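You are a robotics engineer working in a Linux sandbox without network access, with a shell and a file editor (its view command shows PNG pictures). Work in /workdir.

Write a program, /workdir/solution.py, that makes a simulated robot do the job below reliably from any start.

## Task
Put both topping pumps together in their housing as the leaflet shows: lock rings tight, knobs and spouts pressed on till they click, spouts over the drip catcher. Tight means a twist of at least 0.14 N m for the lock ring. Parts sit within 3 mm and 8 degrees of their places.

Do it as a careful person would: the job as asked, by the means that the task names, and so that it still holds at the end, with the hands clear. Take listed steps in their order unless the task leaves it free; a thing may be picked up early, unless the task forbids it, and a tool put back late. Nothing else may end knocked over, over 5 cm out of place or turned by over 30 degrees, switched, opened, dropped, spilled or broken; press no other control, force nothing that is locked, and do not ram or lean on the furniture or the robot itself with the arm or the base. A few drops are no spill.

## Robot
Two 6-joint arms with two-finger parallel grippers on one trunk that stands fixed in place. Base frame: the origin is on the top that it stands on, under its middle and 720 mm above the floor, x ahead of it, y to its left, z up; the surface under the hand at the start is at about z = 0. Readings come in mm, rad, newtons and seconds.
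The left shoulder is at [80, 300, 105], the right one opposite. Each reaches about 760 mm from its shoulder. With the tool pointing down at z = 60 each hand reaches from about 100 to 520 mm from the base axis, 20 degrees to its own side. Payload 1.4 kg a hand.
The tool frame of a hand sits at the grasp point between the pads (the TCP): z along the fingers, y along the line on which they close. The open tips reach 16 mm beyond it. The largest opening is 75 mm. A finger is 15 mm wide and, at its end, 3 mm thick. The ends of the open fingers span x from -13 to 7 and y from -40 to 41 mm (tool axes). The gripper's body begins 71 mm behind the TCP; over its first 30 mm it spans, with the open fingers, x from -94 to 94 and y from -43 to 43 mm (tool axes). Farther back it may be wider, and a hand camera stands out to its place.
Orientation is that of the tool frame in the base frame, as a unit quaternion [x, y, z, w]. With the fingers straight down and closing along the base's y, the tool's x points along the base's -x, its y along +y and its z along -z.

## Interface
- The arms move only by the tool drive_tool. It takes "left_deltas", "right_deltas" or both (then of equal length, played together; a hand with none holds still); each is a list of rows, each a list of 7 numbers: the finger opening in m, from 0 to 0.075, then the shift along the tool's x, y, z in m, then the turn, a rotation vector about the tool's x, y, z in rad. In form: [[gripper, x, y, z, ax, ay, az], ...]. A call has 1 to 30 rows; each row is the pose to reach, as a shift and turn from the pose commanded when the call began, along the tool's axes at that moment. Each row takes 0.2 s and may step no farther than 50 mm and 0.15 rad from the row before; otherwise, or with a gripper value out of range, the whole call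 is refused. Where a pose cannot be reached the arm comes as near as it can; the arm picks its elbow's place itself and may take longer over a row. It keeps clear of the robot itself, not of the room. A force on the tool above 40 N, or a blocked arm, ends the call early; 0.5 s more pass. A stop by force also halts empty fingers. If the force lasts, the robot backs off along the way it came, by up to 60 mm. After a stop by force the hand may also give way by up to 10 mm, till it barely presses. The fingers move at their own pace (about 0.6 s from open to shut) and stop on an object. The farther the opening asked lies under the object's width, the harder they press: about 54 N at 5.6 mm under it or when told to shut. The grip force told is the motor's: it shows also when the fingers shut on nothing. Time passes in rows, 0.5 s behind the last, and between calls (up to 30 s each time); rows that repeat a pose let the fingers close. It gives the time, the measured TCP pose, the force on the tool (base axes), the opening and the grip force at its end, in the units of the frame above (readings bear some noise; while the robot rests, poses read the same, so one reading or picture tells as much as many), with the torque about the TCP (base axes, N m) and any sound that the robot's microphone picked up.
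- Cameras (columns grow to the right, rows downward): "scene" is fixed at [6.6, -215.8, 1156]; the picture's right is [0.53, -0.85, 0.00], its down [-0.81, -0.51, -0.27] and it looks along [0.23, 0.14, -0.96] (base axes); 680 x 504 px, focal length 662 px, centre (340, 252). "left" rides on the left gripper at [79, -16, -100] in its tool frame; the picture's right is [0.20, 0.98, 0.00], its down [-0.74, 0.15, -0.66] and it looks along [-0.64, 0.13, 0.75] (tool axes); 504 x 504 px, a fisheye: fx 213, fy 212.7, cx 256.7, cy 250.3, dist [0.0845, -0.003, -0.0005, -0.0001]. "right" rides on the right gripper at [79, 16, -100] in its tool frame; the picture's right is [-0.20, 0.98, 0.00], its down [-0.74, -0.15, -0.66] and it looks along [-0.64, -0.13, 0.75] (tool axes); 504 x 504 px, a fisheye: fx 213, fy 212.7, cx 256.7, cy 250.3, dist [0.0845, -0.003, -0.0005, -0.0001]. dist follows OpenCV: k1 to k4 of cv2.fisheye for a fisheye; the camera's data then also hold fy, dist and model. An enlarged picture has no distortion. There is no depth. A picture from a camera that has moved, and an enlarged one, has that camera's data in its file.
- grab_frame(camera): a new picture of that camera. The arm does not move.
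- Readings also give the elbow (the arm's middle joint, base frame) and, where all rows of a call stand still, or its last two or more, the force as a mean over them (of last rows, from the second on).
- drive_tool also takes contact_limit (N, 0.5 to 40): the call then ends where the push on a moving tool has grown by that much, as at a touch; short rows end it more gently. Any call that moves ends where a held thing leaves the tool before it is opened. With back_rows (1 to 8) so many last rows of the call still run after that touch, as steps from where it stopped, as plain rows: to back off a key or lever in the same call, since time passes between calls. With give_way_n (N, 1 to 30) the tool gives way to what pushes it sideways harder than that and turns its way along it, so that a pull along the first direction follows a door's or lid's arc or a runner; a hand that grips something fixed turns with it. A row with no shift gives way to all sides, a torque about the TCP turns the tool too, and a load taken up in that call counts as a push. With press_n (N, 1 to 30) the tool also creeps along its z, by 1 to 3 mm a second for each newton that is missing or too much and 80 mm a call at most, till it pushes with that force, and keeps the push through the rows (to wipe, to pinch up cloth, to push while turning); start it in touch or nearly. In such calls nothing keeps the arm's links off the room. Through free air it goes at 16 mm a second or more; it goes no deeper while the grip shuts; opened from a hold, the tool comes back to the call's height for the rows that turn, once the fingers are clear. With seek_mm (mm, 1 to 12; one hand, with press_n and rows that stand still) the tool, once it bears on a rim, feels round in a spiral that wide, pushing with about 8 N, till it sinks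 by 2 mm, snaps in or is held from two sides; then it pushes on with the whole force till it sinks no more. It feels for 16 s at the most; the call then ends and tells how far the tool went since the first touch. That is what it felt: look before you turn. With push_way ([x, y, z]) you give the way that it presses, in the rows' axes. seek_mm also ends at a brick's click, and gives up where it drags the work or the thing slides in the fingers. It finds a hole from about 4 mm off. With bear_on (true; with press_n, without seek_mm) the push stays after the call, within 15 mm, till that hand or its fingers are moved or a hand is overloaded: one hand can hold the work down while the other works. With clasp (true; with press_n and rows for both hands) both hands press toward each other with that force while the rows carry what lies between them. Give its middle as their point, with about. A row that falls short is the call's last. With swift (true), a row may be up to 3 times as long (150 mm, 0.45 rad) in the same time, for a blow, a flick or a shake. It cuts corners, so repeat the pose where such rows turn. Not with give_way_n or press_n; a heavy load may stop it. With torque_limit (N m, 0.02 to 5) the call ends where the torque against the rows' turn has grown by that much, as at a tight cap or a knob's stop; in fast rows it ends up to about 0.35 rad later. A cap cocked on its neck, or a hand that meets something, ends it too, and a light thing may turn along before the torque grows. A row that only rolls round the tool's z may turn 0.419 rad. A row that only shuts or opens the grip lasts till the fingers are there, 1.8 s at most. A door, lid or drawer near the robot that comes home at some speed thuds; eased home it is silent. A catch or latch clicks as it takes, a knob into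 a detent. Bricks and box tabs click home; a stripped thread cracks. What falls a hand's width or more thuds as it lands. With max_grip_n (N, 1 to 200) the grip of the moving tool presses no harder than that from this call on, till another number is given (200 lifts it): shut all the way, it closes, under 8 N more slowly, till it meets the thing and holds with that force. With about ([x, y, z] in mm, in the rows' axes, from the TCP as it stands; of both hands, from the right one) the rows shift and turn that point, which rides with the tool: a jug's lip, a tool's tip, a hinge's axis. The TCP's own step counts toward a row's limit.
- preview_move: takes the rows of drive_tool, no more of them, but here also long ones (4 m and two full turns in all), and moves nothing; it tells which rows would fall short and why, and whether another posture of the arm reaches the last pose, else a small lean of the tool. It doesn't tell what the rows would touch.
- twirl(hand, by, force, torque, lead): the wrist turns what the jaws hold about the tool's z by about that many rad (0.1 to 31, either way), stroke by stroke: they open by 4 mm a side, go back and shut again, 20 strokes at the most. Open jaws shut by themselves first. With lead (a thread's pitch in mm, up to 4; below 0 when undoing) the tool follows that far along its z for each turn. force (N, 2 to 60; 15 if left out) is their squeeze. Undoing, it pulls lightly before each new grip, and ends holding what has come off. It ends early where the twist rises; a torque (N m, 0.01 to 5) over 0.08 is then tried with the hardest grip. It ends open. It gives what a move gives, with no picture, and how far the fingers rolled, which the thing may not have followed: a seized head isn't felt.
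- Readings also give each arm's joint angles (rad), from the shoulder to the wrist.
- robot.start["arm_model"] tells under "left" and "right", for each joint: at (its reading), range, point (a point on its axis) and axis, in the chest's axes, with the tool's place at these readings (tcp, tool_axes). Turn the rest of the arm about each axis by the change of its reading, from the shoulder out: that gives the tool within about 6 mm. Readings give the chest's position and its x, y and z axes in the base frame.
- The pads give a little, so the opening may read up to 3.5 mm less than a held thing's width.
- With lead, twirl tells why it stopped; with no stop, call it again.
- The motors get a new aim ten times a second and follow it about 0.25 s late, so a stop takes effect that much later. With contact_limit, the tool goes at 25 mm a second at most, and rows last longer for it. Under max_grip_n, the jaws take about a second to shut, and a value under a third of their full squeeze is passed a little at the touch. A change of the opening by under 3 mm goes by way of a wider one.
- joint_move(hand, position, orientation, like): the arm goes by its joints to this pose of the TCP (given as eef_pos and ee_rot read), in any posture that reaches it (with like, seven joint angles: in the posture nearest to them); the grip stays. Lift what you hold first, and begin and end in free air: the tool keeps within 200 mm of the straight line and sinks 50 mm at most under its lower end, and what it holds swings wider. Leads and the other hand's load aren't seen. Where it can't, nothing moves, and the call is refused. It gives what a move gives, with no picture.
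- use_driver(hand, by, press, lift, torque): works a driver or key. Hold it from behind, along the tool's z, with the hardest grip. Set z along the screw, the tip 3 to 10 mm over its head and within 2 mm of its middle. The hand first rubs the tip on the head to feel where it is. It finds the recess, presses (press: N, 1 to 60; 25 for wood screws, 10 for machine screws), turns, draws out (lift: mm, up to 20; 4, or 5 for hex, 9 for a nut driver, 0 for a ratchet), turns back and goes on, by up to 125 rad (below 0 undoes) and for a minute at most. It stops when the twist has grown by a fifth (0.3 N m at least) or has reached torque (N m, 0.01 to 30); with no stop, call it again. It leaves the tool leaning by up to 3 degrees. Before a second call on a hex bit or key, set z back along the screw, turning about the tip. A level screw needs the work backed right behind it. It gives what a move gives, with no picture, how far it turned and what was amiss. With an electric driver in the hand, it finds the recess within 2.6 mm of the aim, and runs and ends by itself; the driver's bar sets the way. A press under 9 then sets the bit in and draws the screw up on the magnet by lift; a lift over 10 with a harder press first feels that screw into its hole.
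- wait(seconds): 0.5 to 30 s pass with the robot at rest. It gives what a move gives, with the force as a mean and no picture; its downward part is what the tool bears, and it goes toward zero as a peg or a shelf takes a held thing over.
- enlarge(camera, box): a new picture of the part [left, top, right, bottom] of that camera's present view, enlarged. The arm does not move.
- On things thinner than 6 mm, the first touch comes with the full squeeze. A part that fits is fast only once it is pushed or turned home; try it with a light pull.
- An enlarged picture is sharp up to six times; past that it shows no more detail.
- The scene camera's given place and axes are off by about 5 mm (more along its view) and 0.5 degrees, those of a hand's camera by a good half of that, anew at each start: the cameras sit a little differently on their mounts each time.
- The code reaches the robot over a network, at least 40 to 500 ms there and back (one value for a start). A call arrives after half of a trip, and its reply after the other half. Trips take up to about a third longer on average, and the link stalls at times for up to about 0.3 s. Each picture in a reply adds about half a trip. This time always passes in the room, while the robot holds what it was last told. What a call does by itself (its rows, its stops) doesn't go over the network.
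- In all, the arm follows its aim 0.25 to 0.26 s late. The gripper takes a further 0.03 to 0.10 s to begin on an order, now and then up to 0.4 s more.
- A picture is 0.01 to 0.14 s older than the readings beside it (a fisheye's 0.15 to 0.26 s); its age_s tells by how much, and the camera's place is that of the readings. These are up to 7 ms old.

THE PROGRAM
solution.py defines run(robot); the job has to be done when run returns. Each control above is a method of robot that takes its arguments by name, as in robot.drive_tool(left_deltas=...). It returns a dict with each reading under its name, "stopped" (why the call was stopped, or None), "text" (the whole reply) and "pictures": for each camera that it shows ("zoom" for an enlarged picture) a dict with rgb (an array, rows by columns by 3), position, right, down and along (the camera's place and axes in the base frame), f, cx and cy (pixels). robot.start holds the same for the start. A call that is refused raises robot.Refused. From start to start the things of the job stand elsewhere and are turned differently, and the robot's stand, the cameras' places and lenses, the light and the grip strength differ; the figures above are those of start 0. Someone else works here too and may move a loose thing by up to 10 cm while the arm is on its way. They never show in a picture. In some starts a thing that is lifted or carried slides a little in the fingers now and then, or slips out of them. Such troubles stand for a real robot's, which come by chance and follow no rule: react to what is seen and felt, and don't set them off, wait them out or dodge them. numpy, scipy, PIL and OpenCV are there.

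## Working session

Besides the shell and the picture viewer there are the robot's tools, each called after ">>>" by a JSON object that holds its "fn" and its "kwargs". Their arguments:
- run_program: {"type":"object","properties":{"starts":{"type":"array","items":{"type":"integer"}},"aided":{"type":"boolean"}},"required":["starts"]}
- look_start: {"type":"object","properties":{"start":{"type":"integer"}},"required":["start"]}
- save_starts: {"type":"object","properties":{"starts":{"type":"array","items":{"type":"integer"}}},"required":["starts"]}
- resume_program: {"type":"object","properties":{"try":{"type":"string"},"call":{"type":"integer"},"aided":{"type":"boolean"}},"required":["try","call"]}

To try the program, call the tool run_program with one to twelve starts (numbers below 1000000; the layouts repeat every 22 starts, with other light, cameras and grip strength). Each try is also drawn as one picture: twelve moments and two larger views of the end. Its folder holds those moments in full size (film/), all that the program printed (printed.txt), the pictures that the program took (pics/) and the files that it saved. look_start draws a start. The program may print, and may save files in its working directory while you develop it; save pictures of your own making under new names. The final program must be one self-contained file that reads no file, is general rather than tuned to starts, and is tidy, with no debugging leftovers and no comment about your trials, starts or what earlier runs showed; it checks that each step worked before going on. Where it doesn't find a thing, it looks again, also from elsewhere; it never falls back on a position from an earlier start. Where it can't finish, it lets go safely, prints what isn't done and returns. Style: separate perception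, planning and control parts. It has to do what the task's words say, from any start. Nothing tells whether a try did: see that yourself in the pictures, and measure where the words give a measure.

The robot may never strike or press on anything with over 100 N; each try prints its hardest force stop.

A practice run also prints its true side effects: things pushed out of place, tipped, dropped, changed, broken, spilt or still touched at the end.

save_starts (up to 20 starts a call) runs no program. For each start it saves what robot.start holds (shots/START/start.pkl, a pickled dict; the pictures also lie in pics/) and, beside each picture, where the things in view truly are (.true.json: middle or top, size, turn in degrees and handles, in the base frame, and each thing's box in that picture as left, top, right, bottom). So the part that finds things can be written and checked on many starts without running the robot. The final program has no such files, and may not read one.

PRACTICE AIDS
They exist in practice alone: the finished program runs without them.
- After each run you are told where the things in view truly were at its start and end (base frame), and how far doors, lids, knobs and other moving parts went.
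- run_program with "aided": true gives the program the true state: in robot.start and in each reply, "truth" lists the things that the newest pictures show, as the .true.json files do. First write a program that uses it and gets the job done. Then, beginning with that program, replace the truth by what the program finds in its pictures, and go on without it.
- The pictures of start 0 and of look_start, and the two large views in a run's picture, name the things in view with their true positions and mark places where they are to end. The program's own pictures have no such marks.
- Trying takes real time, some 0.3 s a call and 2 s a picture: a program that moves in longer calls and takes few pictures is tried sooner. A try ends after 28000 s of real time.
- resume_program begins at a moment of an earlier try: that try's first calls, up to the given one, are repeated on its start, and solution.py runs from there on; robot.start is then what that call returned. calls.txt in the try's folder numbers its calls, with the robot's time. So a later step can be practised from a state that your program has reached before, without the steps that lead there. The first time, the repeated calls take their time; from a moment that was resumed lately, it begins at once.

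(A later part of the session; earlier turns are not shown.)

View /tmp/m.png

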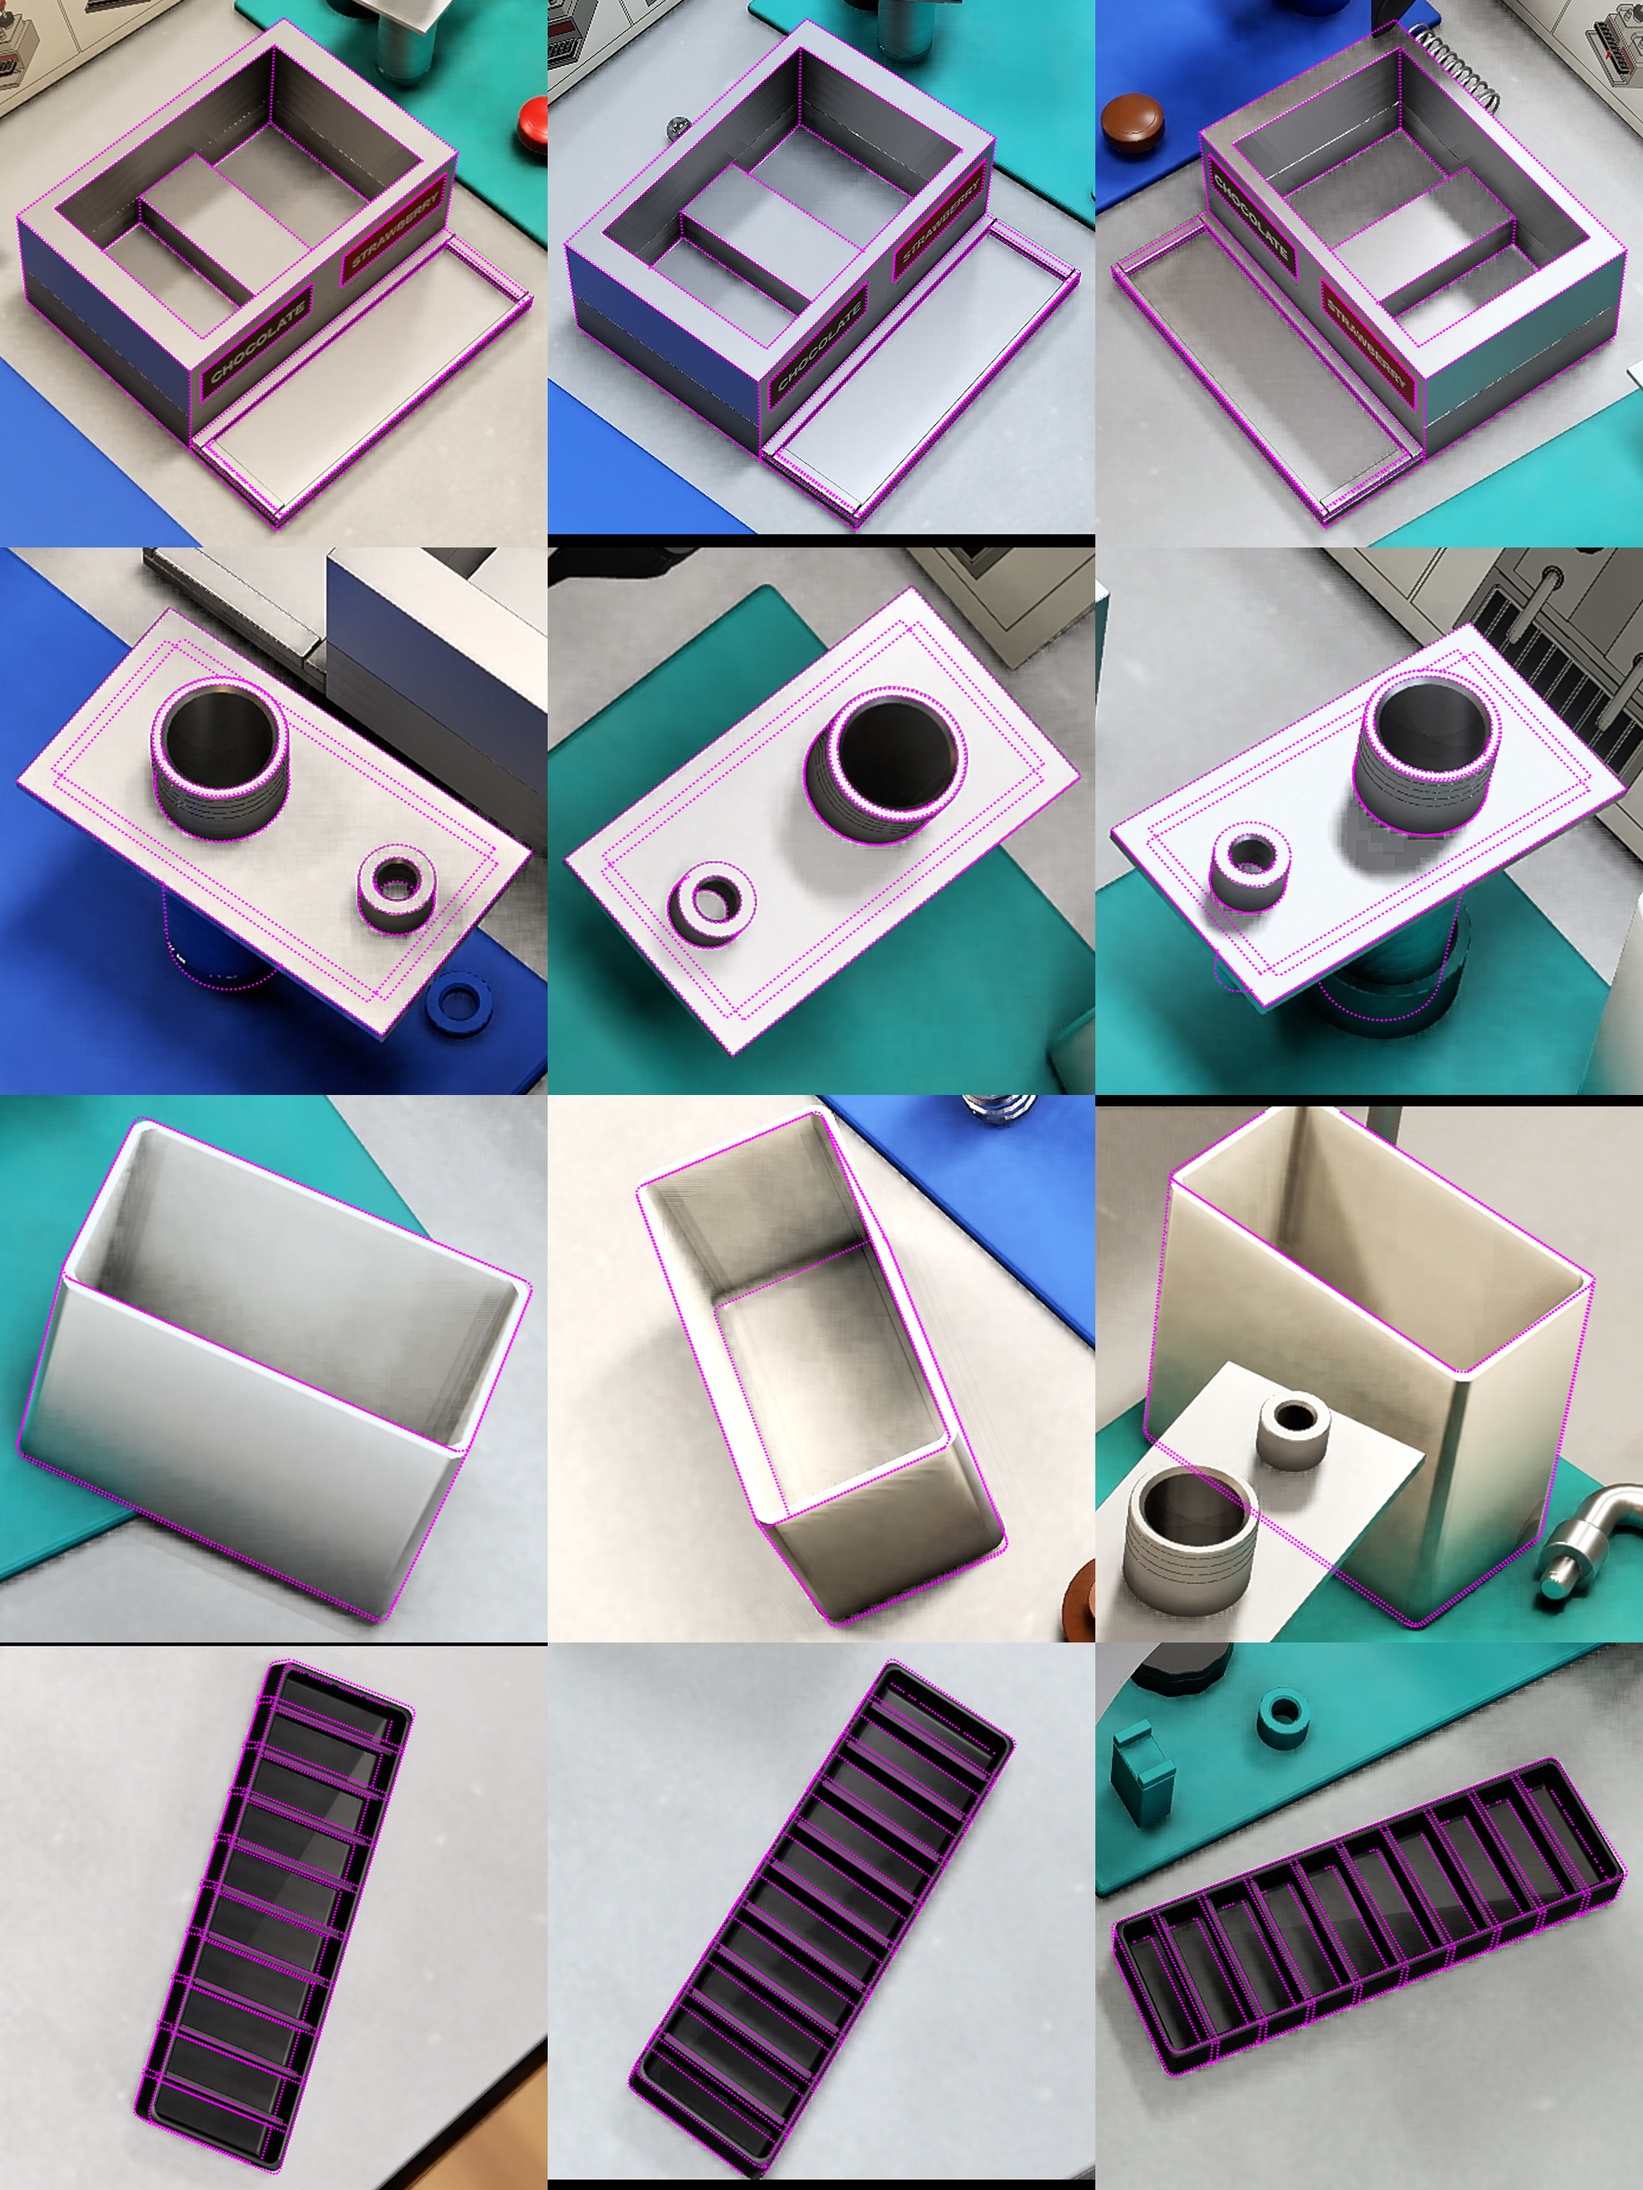

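```bash
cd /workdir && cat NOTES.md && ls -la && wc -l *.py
```

```text
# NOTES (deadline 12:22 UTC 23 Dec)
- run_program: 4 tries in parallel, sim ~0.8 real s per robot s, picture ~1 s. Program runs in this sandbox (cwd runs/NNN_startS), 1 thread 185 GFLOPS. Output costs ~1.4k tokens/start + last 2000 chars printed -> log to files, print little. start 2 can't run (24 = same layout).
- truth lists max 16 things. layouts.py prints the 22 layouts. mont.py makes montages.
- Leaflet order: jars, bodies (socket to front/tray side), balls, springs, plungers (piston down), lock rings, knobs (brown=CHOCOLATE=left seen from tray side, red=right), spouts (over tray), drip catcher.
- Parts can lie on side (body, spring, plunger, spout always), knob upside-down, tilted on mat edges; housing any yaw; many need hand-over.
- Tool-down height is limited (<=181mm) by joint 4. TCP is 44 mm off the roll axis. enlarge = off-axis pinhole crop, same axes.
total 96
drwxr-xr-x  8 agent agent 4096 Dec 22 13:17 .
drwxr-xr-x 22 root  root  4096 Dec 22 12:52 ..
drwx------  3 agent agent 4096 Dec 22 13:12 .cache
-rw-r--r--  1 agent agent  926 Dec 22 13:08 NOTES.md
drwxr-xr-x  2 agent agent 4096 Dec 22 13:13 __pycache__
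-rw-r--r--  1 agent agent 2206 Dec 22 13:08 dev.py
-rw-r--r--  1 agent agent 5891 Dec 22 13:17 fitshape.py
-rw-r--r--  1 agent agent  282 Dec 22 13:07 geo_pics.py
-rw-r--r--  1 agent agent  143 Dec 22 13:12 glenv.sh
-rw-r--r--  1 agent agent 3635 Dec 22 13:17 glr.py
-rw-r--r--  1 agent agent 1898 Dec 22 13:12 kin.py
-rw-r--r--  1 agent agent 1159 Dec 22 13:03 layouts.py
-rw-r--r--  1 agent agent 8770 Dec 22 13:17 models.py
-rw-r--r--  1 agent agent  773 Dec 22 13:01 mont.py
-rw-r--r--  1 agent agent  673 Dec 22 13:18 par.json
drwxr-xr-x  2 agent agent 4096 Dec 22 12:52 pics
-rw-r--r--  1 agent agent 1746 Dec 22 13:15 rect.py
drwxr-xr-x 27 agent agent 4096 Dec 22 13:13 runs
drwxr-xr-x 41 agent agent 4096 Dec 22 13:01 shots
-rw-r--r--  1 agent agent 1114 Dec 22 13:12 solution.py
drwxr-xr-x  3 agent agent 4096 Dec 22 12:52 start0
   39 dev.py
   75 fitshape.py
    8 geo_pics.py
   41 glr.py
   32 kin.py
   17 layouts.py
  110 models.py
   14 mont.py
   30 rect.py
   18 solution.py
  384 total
```

```bash
cd /workdir && cat kin.py dev.py models.py glr.py
```

```text
import numpy as np
from scipy.spatial.transform import Rotation as Rot
SIDE={'left':-1,'right':1}
BASE={'left':np.array([60.,300,105.1]),'right':np.array([60.,-300,105.1])}
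D45,D56,OFF=74.0,166.35,44.0
def rot(ax,a):
    a=np.asarray(a,float);c,s=np.cos(a),np.sin(a);R=np.zeros(a.shape+(3,3));i,j=(ax+1)%3,(ax+2)%3
    R[...,ax,ax]=1;R[...,i,i]=c;R[...,j,j]=c;R[...,j,i]=s;R[...,i,j]=-s;return R
def pose(R=np.eye(3),p=(0,0,0)):
    R=np.asarray(R);p=np.asarray(p,float);T=np.zeros(np.broadcast_shapes(R.shape[:-2],p.shape[:-1])+(4,4));T[...,:3,:3]=R;T[...,:3,3]=p;T[...,3,3]=1;return T
inv=np.linalg.inv
def frames(side,q,P=None):
    q=np.asarray(q,float);d45,d56,off=P if P is not None else (D45,D56,OFF)
    T=pose(rot(2,q[...,0]),BASE[side]);F=[T]
    for ax,p,k in [(1,(20,0,0),1),(1,(0,0,264),2),(1,(-60,0,245),3),(0,(0,0,d45),4),(2,(0,0,0),5)]:
        T=T@pose(rot(ax,q[...,k]),p);F.append(T)
    F.append(T@pose(p=(off,0,d56)));return F
def fk(side,q): return frames(side,q)[-1]
def canon(side,a):
    s=SIDE[side];return np.array([s*a[0],a[1],a[3],a[4],s*(a[5]-np.pi/2),s*a[6]])
def uncanon(side,q):
    s=SIDE[side];return [s*q[0],q[1],0.,q[2],q[3],s*q[4]+np.pi/2,s*q[5]]
def ik(side,T):
    R=T[...,:3,:3];W=T[...,:3,3]-R@np.array([OFF,0,D56])-BASE[side]
    q1=np.arctan2(W[...,1],W[...,0]);L=np.swapaxes(rot(2,q1),-1,-2)@R
    q5=np.arcsin(-L[...,1,2]);p=np.arctan2(L[...,0,2],L[...,2,2])%(2*np.pi);q6=np.arctan2(L[...,1,0],L[...,1,1])
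    r=np.hypot(W[...,0],W[...,1])-20-D45*np.sin(p);z=W[...,2]-D45*np.cos(p)
    l2=np.hypot(245,60);c=(r*r+z*z-264**2-l2**2)/(2*264*l2);e=np.arccos(c)
    q2=np.arctan2(r,z)-np.arctan2(l2*np.sin(e),264+l2*np.cos(e));q3=e+np.arctan2(60,245)
    return np.stack([q1,q2,q3,p-q2-q3,q5,q6],-1)
def readT(r,side): return pose(Rot.from_quat(r[side+'_ee_rot']).as_matrix(),r[side+'_eef_pos'])
def readq(r,side): return canon(side,r[side+'_joint angles'])
import pickle,time
from kin import *
class Bot:
    def __init__(s,robot):
        s.r=robot;s.last=robot.start;s.log=[];s.w={'left':75.,'right':75.}
        s.q={a:readq(robot.start,a) for a in SIDE}
        s.rec('start',robot.start)
    def rec(s,kind,r,**k):
        if 'left_eef_pos' in r: s.last=r
        s.log.append(dict(kind=kind,r=r,last={a:b for a,b in s.last.items() if a not in('pictures','truth')},q={a:s.q[a].copy() for a in SIDE},**k))
    def anchor(s,a,q):
        T=fk(a,q);r=s.r.joint_move(hand=a,position=T[:3,3].tolist(),orientation=Rot.from_matrix(T[:3,:3]).as_quat().tolist(),like=[float(x) for x in uncanon(a,q)])
        s.q[a]=np.array(q);s.rec('anchor',r,arm=a);return r
    def move(s,goals,step=40,nmin=1,hold=0,**kw):
        n=nmin
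        for a,g in goals.items():
            T=fk(a,np.linspace(s.q[a],g,21));d=np.linalg.norm(np.diff(T[:,:3,3],axis=0),axis=1).max()*20
            an=Rot.from_matrix(np.swapaxes(T[:-1,:3,:3],1,2)@T[1:,:3,:3]).magnitude().max()*20
            n=max(n,int(np.ceil(max(d/step,an/(0.14*step/40)))))
        Q={a:np.vstack([np.linspace(s.q[a],g,n+1)[1:]]+[g]*hold) for a,g in goals.items()}
        for i in range(0,n+hold,30):
            args={}
            for a in goals:
                D=inv(fk(a,s.q[a]))@fk(a,Q[a][i:i+30])
                args[a+'_deltas']=np.c_[np.full(len(D),s.w[a]/1000),D[:,:3,3]/1000,Rot.from_matrix(D[:,:3,:3]).as_rotvec()].tolist()
                s.q[a]=Q[a][i:i+30][-1]
            r=s.r.drive_tool(**args,**kw);s.rec('move',r,n=n)
        return r
    def grab(s,cam):
        r=s.r.grab_frame(camera=cam);s.rec('pic',r,cam=cam);return r
    def zoom(s,cam,box):
        r=s.r.enlarge(camera=cam,box=box);s.rec('pic',r,cam=cam,box=box);return r
    def scene_zoom(s,P,size):
        c=s.r.start['pictures']['scene'];R=np.array([c['right'],c['down'],c['along']]);p=R@(np.array(P)-c['position'])
        u=c['f']*p[0]/p[2]+c['cx'];v=c['f']*p[1]/p[2]+c['cy'];h=max(42,0.5*size*c['f']/p[2])
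        if not(0<u<680 and 0<v<504): return
        u=np.clip(u,h,680-h);v=np.clip(v,h,504-h)
        return s.zoom('scene',[int(u-h),int(v-h),int(u+h),int(v+h)])
    def save(s): pickle.dump(s.log,open('log.pkl','wb'))
"""Parametric meshes (mm). A model is a list of (V,F,material)."""
import numpy as np
from kin import rot,pose
def loft(rings,cap0=False,cap1=False):
    rings=np.array(rings,float);m,n=rings.shape[:2];V=rings.reshape(-1,3)
    i,j=np.meshgrid(np.arange(m-1),np.arange(n),indexing='ij');a=(i*n+j).ravel();b=(i*n+(j+1)%n).ravel()
    F=[np.c_[a,b,b+n],np.c_[a,b+n,a+n]];k=np.arange(n)
    if cap0: V=np.vstack([V,rings[0].mean(0)]);F.append(np.c_[(k+1)%n,k,np.full(n,len(V)-1)])
    if cap1: V=np.vstack([V,rings[-1].mean(0)]);F.append(np.c_[k+(m-1)*n,(k+1)%n+(m-1)*n,np.full(n,len(V)-1)])
    return V,np.vstack(F)
def rev(prof,c=(0,0,0),n=32,caps=(True,True)):
    a=np.arange(n)*2*np.pi/n
    return loft([np.c_[r*np.cos(a),r*np.sin(a),np.full(n,z)]+c for r,z in prof],*caps)
def rr(x0,x1,y0,y1,z,r=0,k=3):
    if not r: return [(x1,y1,z),(x0,y1,z),(x0,y0,z),(x1,y0,z)]
    return [(cx+r*np.cos(a),cy+r*np.sin(a),z) for i,(cx,cy) in enumerate([(x1-r,y1-r),(x0+r,y1-r),(x0+r,y0+r),(x1-r,y0+r)]) for a in (i+np.arange(k+1)/k)*np.pi/2]
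def box(x0,x1,y0,y1,z0,z1): return loft([rr(x0,x1,y0,y1,z0),rr(x0,x1,y0,y1,z1)],1,1)
def tube(path,r,n=16,ref=(1,0,0)):
    path=np.array(path,float);d=np.diff(path,axis=0);d/=np.linalg.norm(d,axis=1)[:,None];t=np.vstack([d[0],d[:-1]+d[1:],d[-1]]);t/=np.linalg.norm(t,axis=1)[:,None]
    u=np.cross(t,ref);u/=np.linalg.norm(u,axis=1)[:,None];v=np.cross(t,u);a=np.arange(n)*2*np.pi/n
    return loft(path[:,None]+r*(np.cos(a)[None,:,None]*u[:,None]+np.sin(a)[None,:,None]*v[:,None]),1,1)
def bend(a,b,c,r,k=6):
    a,b,c=map(lambda v:np.array(v,float),(a,b,c));u=(a-b)/np.linalg.norm(a-b);v=(c-b)/np.linalg.norm(c-b);t=np.linspace(0,np.pi/2,k)[:,None]
    return list(b+r*u*(1-np.sin(t))+r*v*(1-np.cos(t)))
def xf(m,T): return (m[0]@T[:3,:3].T+T[:3,3],m[1] if np.linalg.det(T[:3,:3])>0 else m[1][:,::-1])+tuple(m[2:])
PAR=dict(
 housing=dict(w=100,y0=-35,y1=99,h=82,ix=82.5,iy0=-25,iy1=89,fx=79.5,fy0=-22.5,fy1=86.5,fz=4,dx=22,dz=30,tz=3,lz=8,ty=-99,tx=92,ty0=-95.5,ty1=-41,lx0=10,lx1=92,lz0=40,lz1=72),
 jar=dict(x=29,y=55,bx=28,by=54,h=100,t=2,r=4),
 body=dict(r=16.7,ri=13,rc=14.7,h=114,pz=92,pt=3,px=31,py0=-73,py1=41,sy=-54,sr=9.5,sh=103,si=5,sc=6.5,kx=26,kz=83,pipez=44,piper=4.5,ny=0),
 spout=dict(sr=4.5,sl=11,cr=8.5,cz=26,r=6,h=49,L=64.5,nz=29,b1=11,b2=9),
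 plunger=dict(R=12.3,ph=10,r=5,h=84,tr=3.3,tz=81.5),
 ring=dict(R=23.5,R2=22.4,h=18,hole=6),
 knob=dict(sr=9,sz=10,R=18,z0=12.5,z1=22,r2=14,z2=25,h=26,hr=5.3,hc=7),
 spring=dict(R=10.7,w=1.1,h=70),
 ball=dict(r=8),
 catcher=dict(x=90,y=26,h=19,t=2,r=4,bx=89,by=25,pitch=19,rz=18),
 board=dict(x=110,y=140,h=8,cx=-48,cy=91,cr=22,ci=18,ch=30,row=-112,ax=-88,ar=9,ai=5,ah=12,bx=-34,br=8,bh=24,hx=26,hr=18,hi=14,hh=13,sx=88,sy=-48,sr=10,si=5.5,sh=20,ry=-110,rw=12,rd=6,rh=45,nz=41,nw=7.5),
 leaflet=dict(w=210,y0=-96.5,y1=96.5,h=265),
)
import json,os
if os.path.exists('/workdir/par.json'):
    for k,v in json.load(open('/workdir/par.json')).items(): PAR[k].update({a:b for a,b in v.items() if a in PAR[k]})
class NS:
    def __init__(s,d): s.__dict__.update(d)
def build(kind,par=None,fit=False):
    base={'blue':'board','teal':'board','red':'knob','brown':'knob'}.get(kind,kind)
    p=NS(par or PAR.get(base,{}));M=[]
    def add(m,mat): M.append((m[0],m[1],mat))
    if base=='housing':
        add(loft([rr(-p.w,p.w,p.y0,p.y1,0),rr(-p.w,p.w,p.y0,p.y1,p.h),rr(-p.ix,p.ix,p.iy0,p.iy1,p.h),rr(-p.fx,p.fx,p.fy0,p.fy1,p.dz),rr(-p.fx,p.fx,p.fy0,p.fy1,p.fz)],1,1),'steel')
        add(box(-p.dx,p.dx,p.fy0,p.fy1,p.fz,p.dz),'steel')
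        add(loft([rr(-p.w,p.w,p.ty,p.y0,0),rr(-p.w,p.w,p.ty,p.y0,p.lz),rr(-p.tx,p.tx,p.ty0,p.ty1,p.lz),rr(-p.tx+1,p.tx-1,p.ty0+.5,p.ty1-.5,p.tz)],1,1),'steel')
        add(box(p.lx0,p.lx1,p.y0-.3,p.y0,p.lz0,p.lz1),'redlabel');add(box(-p.lx1,-p.lx0,p.y0-.3,p.y0,p.lz0,p.lz1),'brownlabel')
        if not fit:
            add(loft([rr(-p.w-.05,p.w+.05,p.y0-.05,p.y1+.05,z) for z in (p.dz-.15,p.dz+.15)]),'seam')
            add(loft([rr(-p.w-.05,p.w+.05,p.ty-.05,p.y0,z) for z in (p.tz-.3,p.tz+.3)]),'seam')
    if base=='jar':
        add(loft([rr(-p.bx+1,p.bx-1,-p.by+1,p.by-1,0,p.r),rr(-p.bx,p.bx,-p.by,p.by,1.5,p.r),rr(-p.x,p.x,-p.y,p.y,p.h,p.r),rr(-p.x+p.t,p.x-p.t,-p.y+p.t,p.y-p.t,p.h,p.r*.6),rr(-p.bx+p.t,p.bx-p.t,-p.by+p.t,p.by-p.t,3,p.r*.6)],1,1),'white')
    if base=='catcher':
        add(loft([rr(-p.bx,p.bx,-p.by,p.by,0,p.r),rr(-p.x,p.x,-p.y,p.y,p.h,p.r),rr(-p.x+p.t,p.x-p.t,-p.y+p.t,p.y-p.t,p.h,p.r*.6),rr(-p.bx+p.t,p.bx-p.t,-p.by+p.t,p.by-p.t,2,p.r*.6)],1,1),'black')
        for i in range(-4,5): add(box(i*p.pitch-1.2,i*p.pitch+1.2,-p.y+p.t,p.y-p.t,2,p.rz),'black')
    if base=='body':
        add(rev([(p.r-1.5,0),(p.r,1.5),(p.r,p.pz-p.pt)],(0,p.ny,0),caps=(1,0)),'steel')
        add(rev([(p.r+.01,p.pz-.001),(p.r,p.pz),(p.r,p.h-.4),(p.r-.4,p.h),(p.rc,p.h),(p.ri,p.h-2),(p.ri,6)],(0,p.ny,0),caps=(0,1)),'steel')
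        add(rev([(p.sr+.01,p.pz-.001),(p.sr,p.pz),(p.sr,p.sh),(p.sc,p.sh),(p.si,p.sh-1.7),(p.si,p.pz+.05)],(0,p.sy,0),24,(0,1)),'steel')
        a=np.arange(32)*2*np.pi/32;d=np.c_[np.cos(a),np.sin(a)];sq=d/np.abs(d).max(1)[:,None]
        out=np.c_[sq[:,0]*p.px,np.where(sq[:,1]>0,sq[:,1]*p.py1,-sq[:,1]*p.py0)];Z=lambda xy,z:np.c_[xy,np.full(32,z)]
        add(loft([Z(d*15,p.pz-p.pt),Z(out,p.pz-p.pt),Z(out,p.pz),Z(d*15,p.pz)]),'steel')
        g=p.px-p.kx
        for s in(-1,1): add(loft([rr(*sorted([s*(p.kx-3),s*(p.kx-dd)]),p.py0+g+3,p.py1-g-3,z) for dd,z in[(2,p.kz),(0,p.kz+2.5),(0,p.pz-p.pt)]],1,1),'steel')
        for y,s in((p.py0+g,1),(p.py1-g,-1)): add(loft([rr(-p.kx+3,p.kx-3,*sorted([y+s*3,y+s*dd]),z) for dd,z in[(2,p.kz),(0,p.kz+2.5),(0,p.pz-p.pt)]],1,1),'steel')
        A,B,C=(0,-15,p.pipez-2),(0,p.sy,p.pipez),(0,p.sy,p.pz-1);add(tube([A]+bend(A,B,C,9)+[C],p.piper,12),'steel')
        if not fit:
            for z in(3,5.7,8.4,11.1): add(rev([(p.r+.03,p.h-z-.1),(p.r+.03,p.h-z+.1)],caps=(0,0)),'seam')
            add(rev([(p.r+.03,5.9),(p.r+.03,6.1)],caps=(0,0)),'seam')
    if base=='spout':
        add(rev([(p.sr-1.5,0),(p.sr,2),(p.sr,p.sl),(p.cr-.5,p.sl),(p.cr,p.sl+.5),(p.cr,p.cz-1.5),(p.cr-1.5,p.cz),(p.r,p.cz)],n=24),'steel')
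        A,B,C,D=(0,0,p.cz),(0,0,p.h),(0,-p.L,p.h),(0,-p.L,p.nz);add(tube([A]+bend(A,B,C,p.b1)+bend(B,C,D,p.b2)+[D],p.r,20),'steel')
        add(rev([(4,p.nz-.05),(4,p.nz)],(0,-p.L,0),16),'black')
    if base=='plunger':
        add(rev([(p.R-1.2,0),(p.R,1.5),(p.R,p.ph-.4),(p.R-.4,p.ph)]),'white');add(rev([(p.r,p.ph),(p.r,p.tz),(p.tr,p.h)],n=24),'steel')
    if base=='ring':
        a=np.arange(48)*2*np.pi/48;R=np.tile([p.R,(p.R+p.R2)/2-.15,p.R2,(p.R+p.R2)/2-.15],12);C=lambda r,z:np.c_[r*np.cos(a),r*np.sin(a),np.full(48,z)]
        add(loft([C(p.hole,p.h),C(p.hole,13),C(17.5,13),C(17.5,0),C(R,0),C(R,p.h),C(p.hole,p.h)]),'ringblack')
    if base=='knob':
        add(rev([(p.hr,12),(p.hr,2),(p.hc,0),(p.sr,0),(p.sr,p.sz),(p.R,p.z0),(p.R,p.z1),(p.r2,p.z2),(p.r2*.5,p.h-.2),(1,p.h)]),kind)
    if base=='spring':
        t=np.linspace(0,11,11*14+1);z=np.interp(t,[0,1,10,11],[p.w,p.w+1.4,p.h-p.w-1.4,p.h-p.w])
        add(tube(np.c_[p.R*np.cos(2*np.pi*t),p.R*np.sin(2*np.pi*t),z],p.w*1.05,6,(0,0,1)),'wire')
    if base=='ball':
        t=np.linspace(.05,np.pi-.05,14);add(rev(np.c_[p.r*np.sin(t),p.r-p.r*np.cos(t)],n=24),'chrome')
    if base=='board':
        add(loft([rr(-p.x+d,p.x-d,-p.y+d,p.y-d,z,3-d) for d,z in[(1,0),(0,1),(0,p.h-1.2),(1.2,p.h)]],1,1),kind)
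        for x,y,r,i,h in[(p.cx,p.cy,p.cr,p.ci,p.ch),(p.ax,p.row,p.ar,p.ai,p.ah),(p.hx,p.row,p.hr,p.hi,p.hh),(p.sx,p.sy,p.sr,p.si,p.sh)]:
            add(rev([(r+.01,p.h-.001),(r,p.h),(r,h),(i+.6,h),(i,h-.6),(i,p.h+.02)],(x,y,0),24,(0,1)),kind)
        add(rev([(p.br,p.h),(p.br,p.bh-2),(p.br-2,p.bh)],(p.bx,p.row,0),24),kind)
        add(box(p.sx-p.rw,p.sx+p.rw,p.ry-p.rd,p.ry+p.rd,p.h,p.nz),kind)
        for s in(-1,1): add(box(*sorted([p.sx+s*p.rw,p.sx+s*p.nw]),p.ry-p.rd,p.ry+p.rd,p.nz,p.rh),kind)
        if kind=='blue': M=[xf(m,np.diag([-1.,1,1,1])) for m in M]
    if base=='leaflet':
        add(loft([[(x,p.y0,0),(x,p.y1,0),(x,p.y1,p.h)] for x in(-p.w,p.w)],1,1),'leaflet')
    if base=='finger':   # the +y finger, inner face at y=0
        S=[(-60,-94,7.5,1.8,24),(-51,-94,7.3,1.6,21),(-48,-78,7.2,1.5,20),(-41,-60,7.1,1.3,17.5),(-32,-48,7,1,14.3),(-20,-37,6.8,.6,10),(-8,-26.5,6.6,.2,6),(14.5,-6.5,6.2,0,2.9),(16,-4.5,5,0,2.2)]
        add(loft([rr(x0,x1,y0,y1,z) for z,x0,x1,y0,y1 in S],1,1),'robot')
        add(box(-94,7.5,0,25,-64,-60),'robot')
    if base=='palm':
        add(box(-94,6,-42,42,-76,-71),'robot');add(box(-86,-2,-43,43,-85,-76),'robot')
        for y in(-33,-11,11,33): add(loft([rr(-92,4,y-5,y+5,z,4) for z in(-84,-76)],1,1),'robot')
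        add(rev([(28.5,-195),(28.5,-85)],(-44,0,0)),'robot');add(box(-95,-70,-12,12,-110,-85),'robot')
    return M
import os,ctypes,numpy as np,mujoco,atexit
ctx=mujoco.GLContext(64,64);ctx.make_current();type(ctx).__del__=lambda s:None
import OpenGL
from OpenGL.GL import *
from OpenGL.GL import shaders
def program(vs,fs): return shaders.compileProgram(shaders.compileShader(vs,GL_VERTEX_SHADER),shaders.compileShader(fs,GL_FRAGMENT_SHADER),validate=False)
def smooth(V,F,ang=35):
    n=np.cross(V[F[:,1]]-V[F[:,0]],V[F[:,2]]-V[F[:,0]]);n/=np.linalg.norm(n,axis=1)[:,None]+1e-12
    N=np.zeros((len(F),3,3));adj=[[] for _ in V]
    for i,f in enumerate(F):
        for k in range(3): adj[f[k]].append((i,k))
    E=V[np.roll(F,-1,1)]-V[F];E/=np.linalg.norm(E,axis=2,keepdims=True)+1e-12;W=np.arccos(np.clip(-(E*np.roll(E,1,1)).sum(2),-1,1))
    for a in adj:
        if not a: continue
        i,k=np.array(a).T;m=n[i];N[i,k]=((m@m.T>np.cos(np.radians(ang)))*W[i,k])@m
    return N/(np.linalg.norm(N,axis=2,keepdims=True)+1e-12)
class Mesh:
    def __init__(s,model,mats=None):
        A=[np.c_[V[F].reshape(-1,3),smooth(V,F,65 if m=='wire' else 35).reshape(-1,3) if mats else np.zeros((F.size,3)),np.full(F.size,mats.index(m) if mats else 0)] for V,F,m in model]
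        A=np.vstack(A).astype('f4');s.n=len(A);s.tri=A[:,:3].reshape(-1,3,3);s.c=(A[:,:3].min(0)+A[:,:3].max(0))/2;s.rad=np.linalg.norm(A[:,:3]-s.c,axis=1).max()
        s.vao=glGenVertexArrays(1);glBindVertexArray(s.vao);s.b=glGenBuffers(1);glBindBuffer(GL_ARRAY_BUFFER,s.b);glBufferData(GL_ARRAY_BUFFER,A.nbytes,A,GL_STATIC_DRAW)
        for i,(k,o) in enumerate([(3,0),(3,12),(1,24)]): glEnableVertexAttribArray(i);glVertexAttribPointer(i,k,GL_FLOAT,False,28,ctypes.c_void_p(o))
    def draw(s): glBindVertexArray(s.vao);glDrawArrays(GL_TRIANGLES,0,s.n)
class Target:
    def __init__(s,w,h,n=1):
        s.w,s.h=w,h;s.f=glGenFramebuffers(1);glBindFramebuffer(GL_FRAMEBUFFER,s.f);s.tex=[];glActiveTexture(GL_TEXTURE15)
        for i in range(n):
            t=glGenTextures(1);glBindTexture(GL_TEXTURE_2D,t);glTexImage2D(GL_TEXTURE_2D,0,GL_RGBA32F,w,h,0,GL_RGBA,GL_FLOAT,None)
            for k,v in[(GL_TEXTURE_MIN_FILTER,GL_NEAREST),(GL_TEXTURE_MAG_FILTER,GL_NEAREST),(GL_TEXTURE_WRAP_S,GL_CLAMP_TO_EDGE),(GL_TEXTURE_WRAP_T,GL_CLAMP_TO_EDGE)]: glTexParameteri(GL_TEXTURE_2D,k,v)
            glFramebufferTexture2D(GL_FRAMEBUFFER,GL_COLOR_ATTACHMENT0+i,GL_TEXTURE_2D,t,0);s.tex.append(t)
        r=glGenRenderbuffers(1);glBindRenderbuffer(GL_RENDERBUFFER,r);glRenderbufferStorage(GL_RENDERBUFFER,GL_DEPTH_COMPONENT32F,w,h);glFramebufferRenderbuffer(GL_FRAMEBUFFER,GL_DEPTH_ATTACHMENT,GL_RENDERBUFFER,r)
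        glDrawBuffers(n,[GL_COLOR_ATTACHMENT0+i for i in range(n)])
    def use(s): glBindFramebuffer(GL_FRAMEBUFFER,s.f);glViewport(0,0,s.w,s.h);glEnable(GL_DEPTH_TEST);glClearColor(0,0,0,0);glClear(GL_COLOR_BUFFER_BIT|GL_DEPTH_BUFFER_BIT)
    def read(s,i=0):
        glBindFramebuffer(GL_FRAMEBUFFER,s.f);glReadBuffer(GL_COLOR_ATTACHMENT0+i);a=np.empty((s.h,s.w,4),'f4');glReadPixels(0,0,s.w,s.h,GL_RGBA,GL_FLOAT,a);return a
def proj(f,cx,cy,w,h,n=20,far=4000):   # cx,cy with pixel centres at +0.5
    return np.array([[2*f/w,0,2*cx/w-1,0],[0,2*f/h,2*cy/h-1,0],[0,0,(far+n)/(far-n),-2*far*n/(far-n)],[0,0,1,0]])
_p=program('#version 330\nlayout(location=0) in vec3 p;uniform mat4 M;out float d;void main(){gl_Position=M*vec4(p,1);d=gl_Position.w;}','#version 330\nin float d;out vec4 o;void main(){o=vec4(d);}');_t={}
def depth(mesh,T,f,cx,cy,w,h):
    if (w,h) not in _t: _t[w,h]=Target(w,h)
    t=_t[w,h];t.use();glUseProgram(_p);glUniformMatrix4fv(glGetUniformLocation(_p,'M'),1,True,(proj(f,cx,cy,w,h)@T).astype('f4'));mesh.draw();d=t.read()[...,0];d[d==0]=1e5;return d
```

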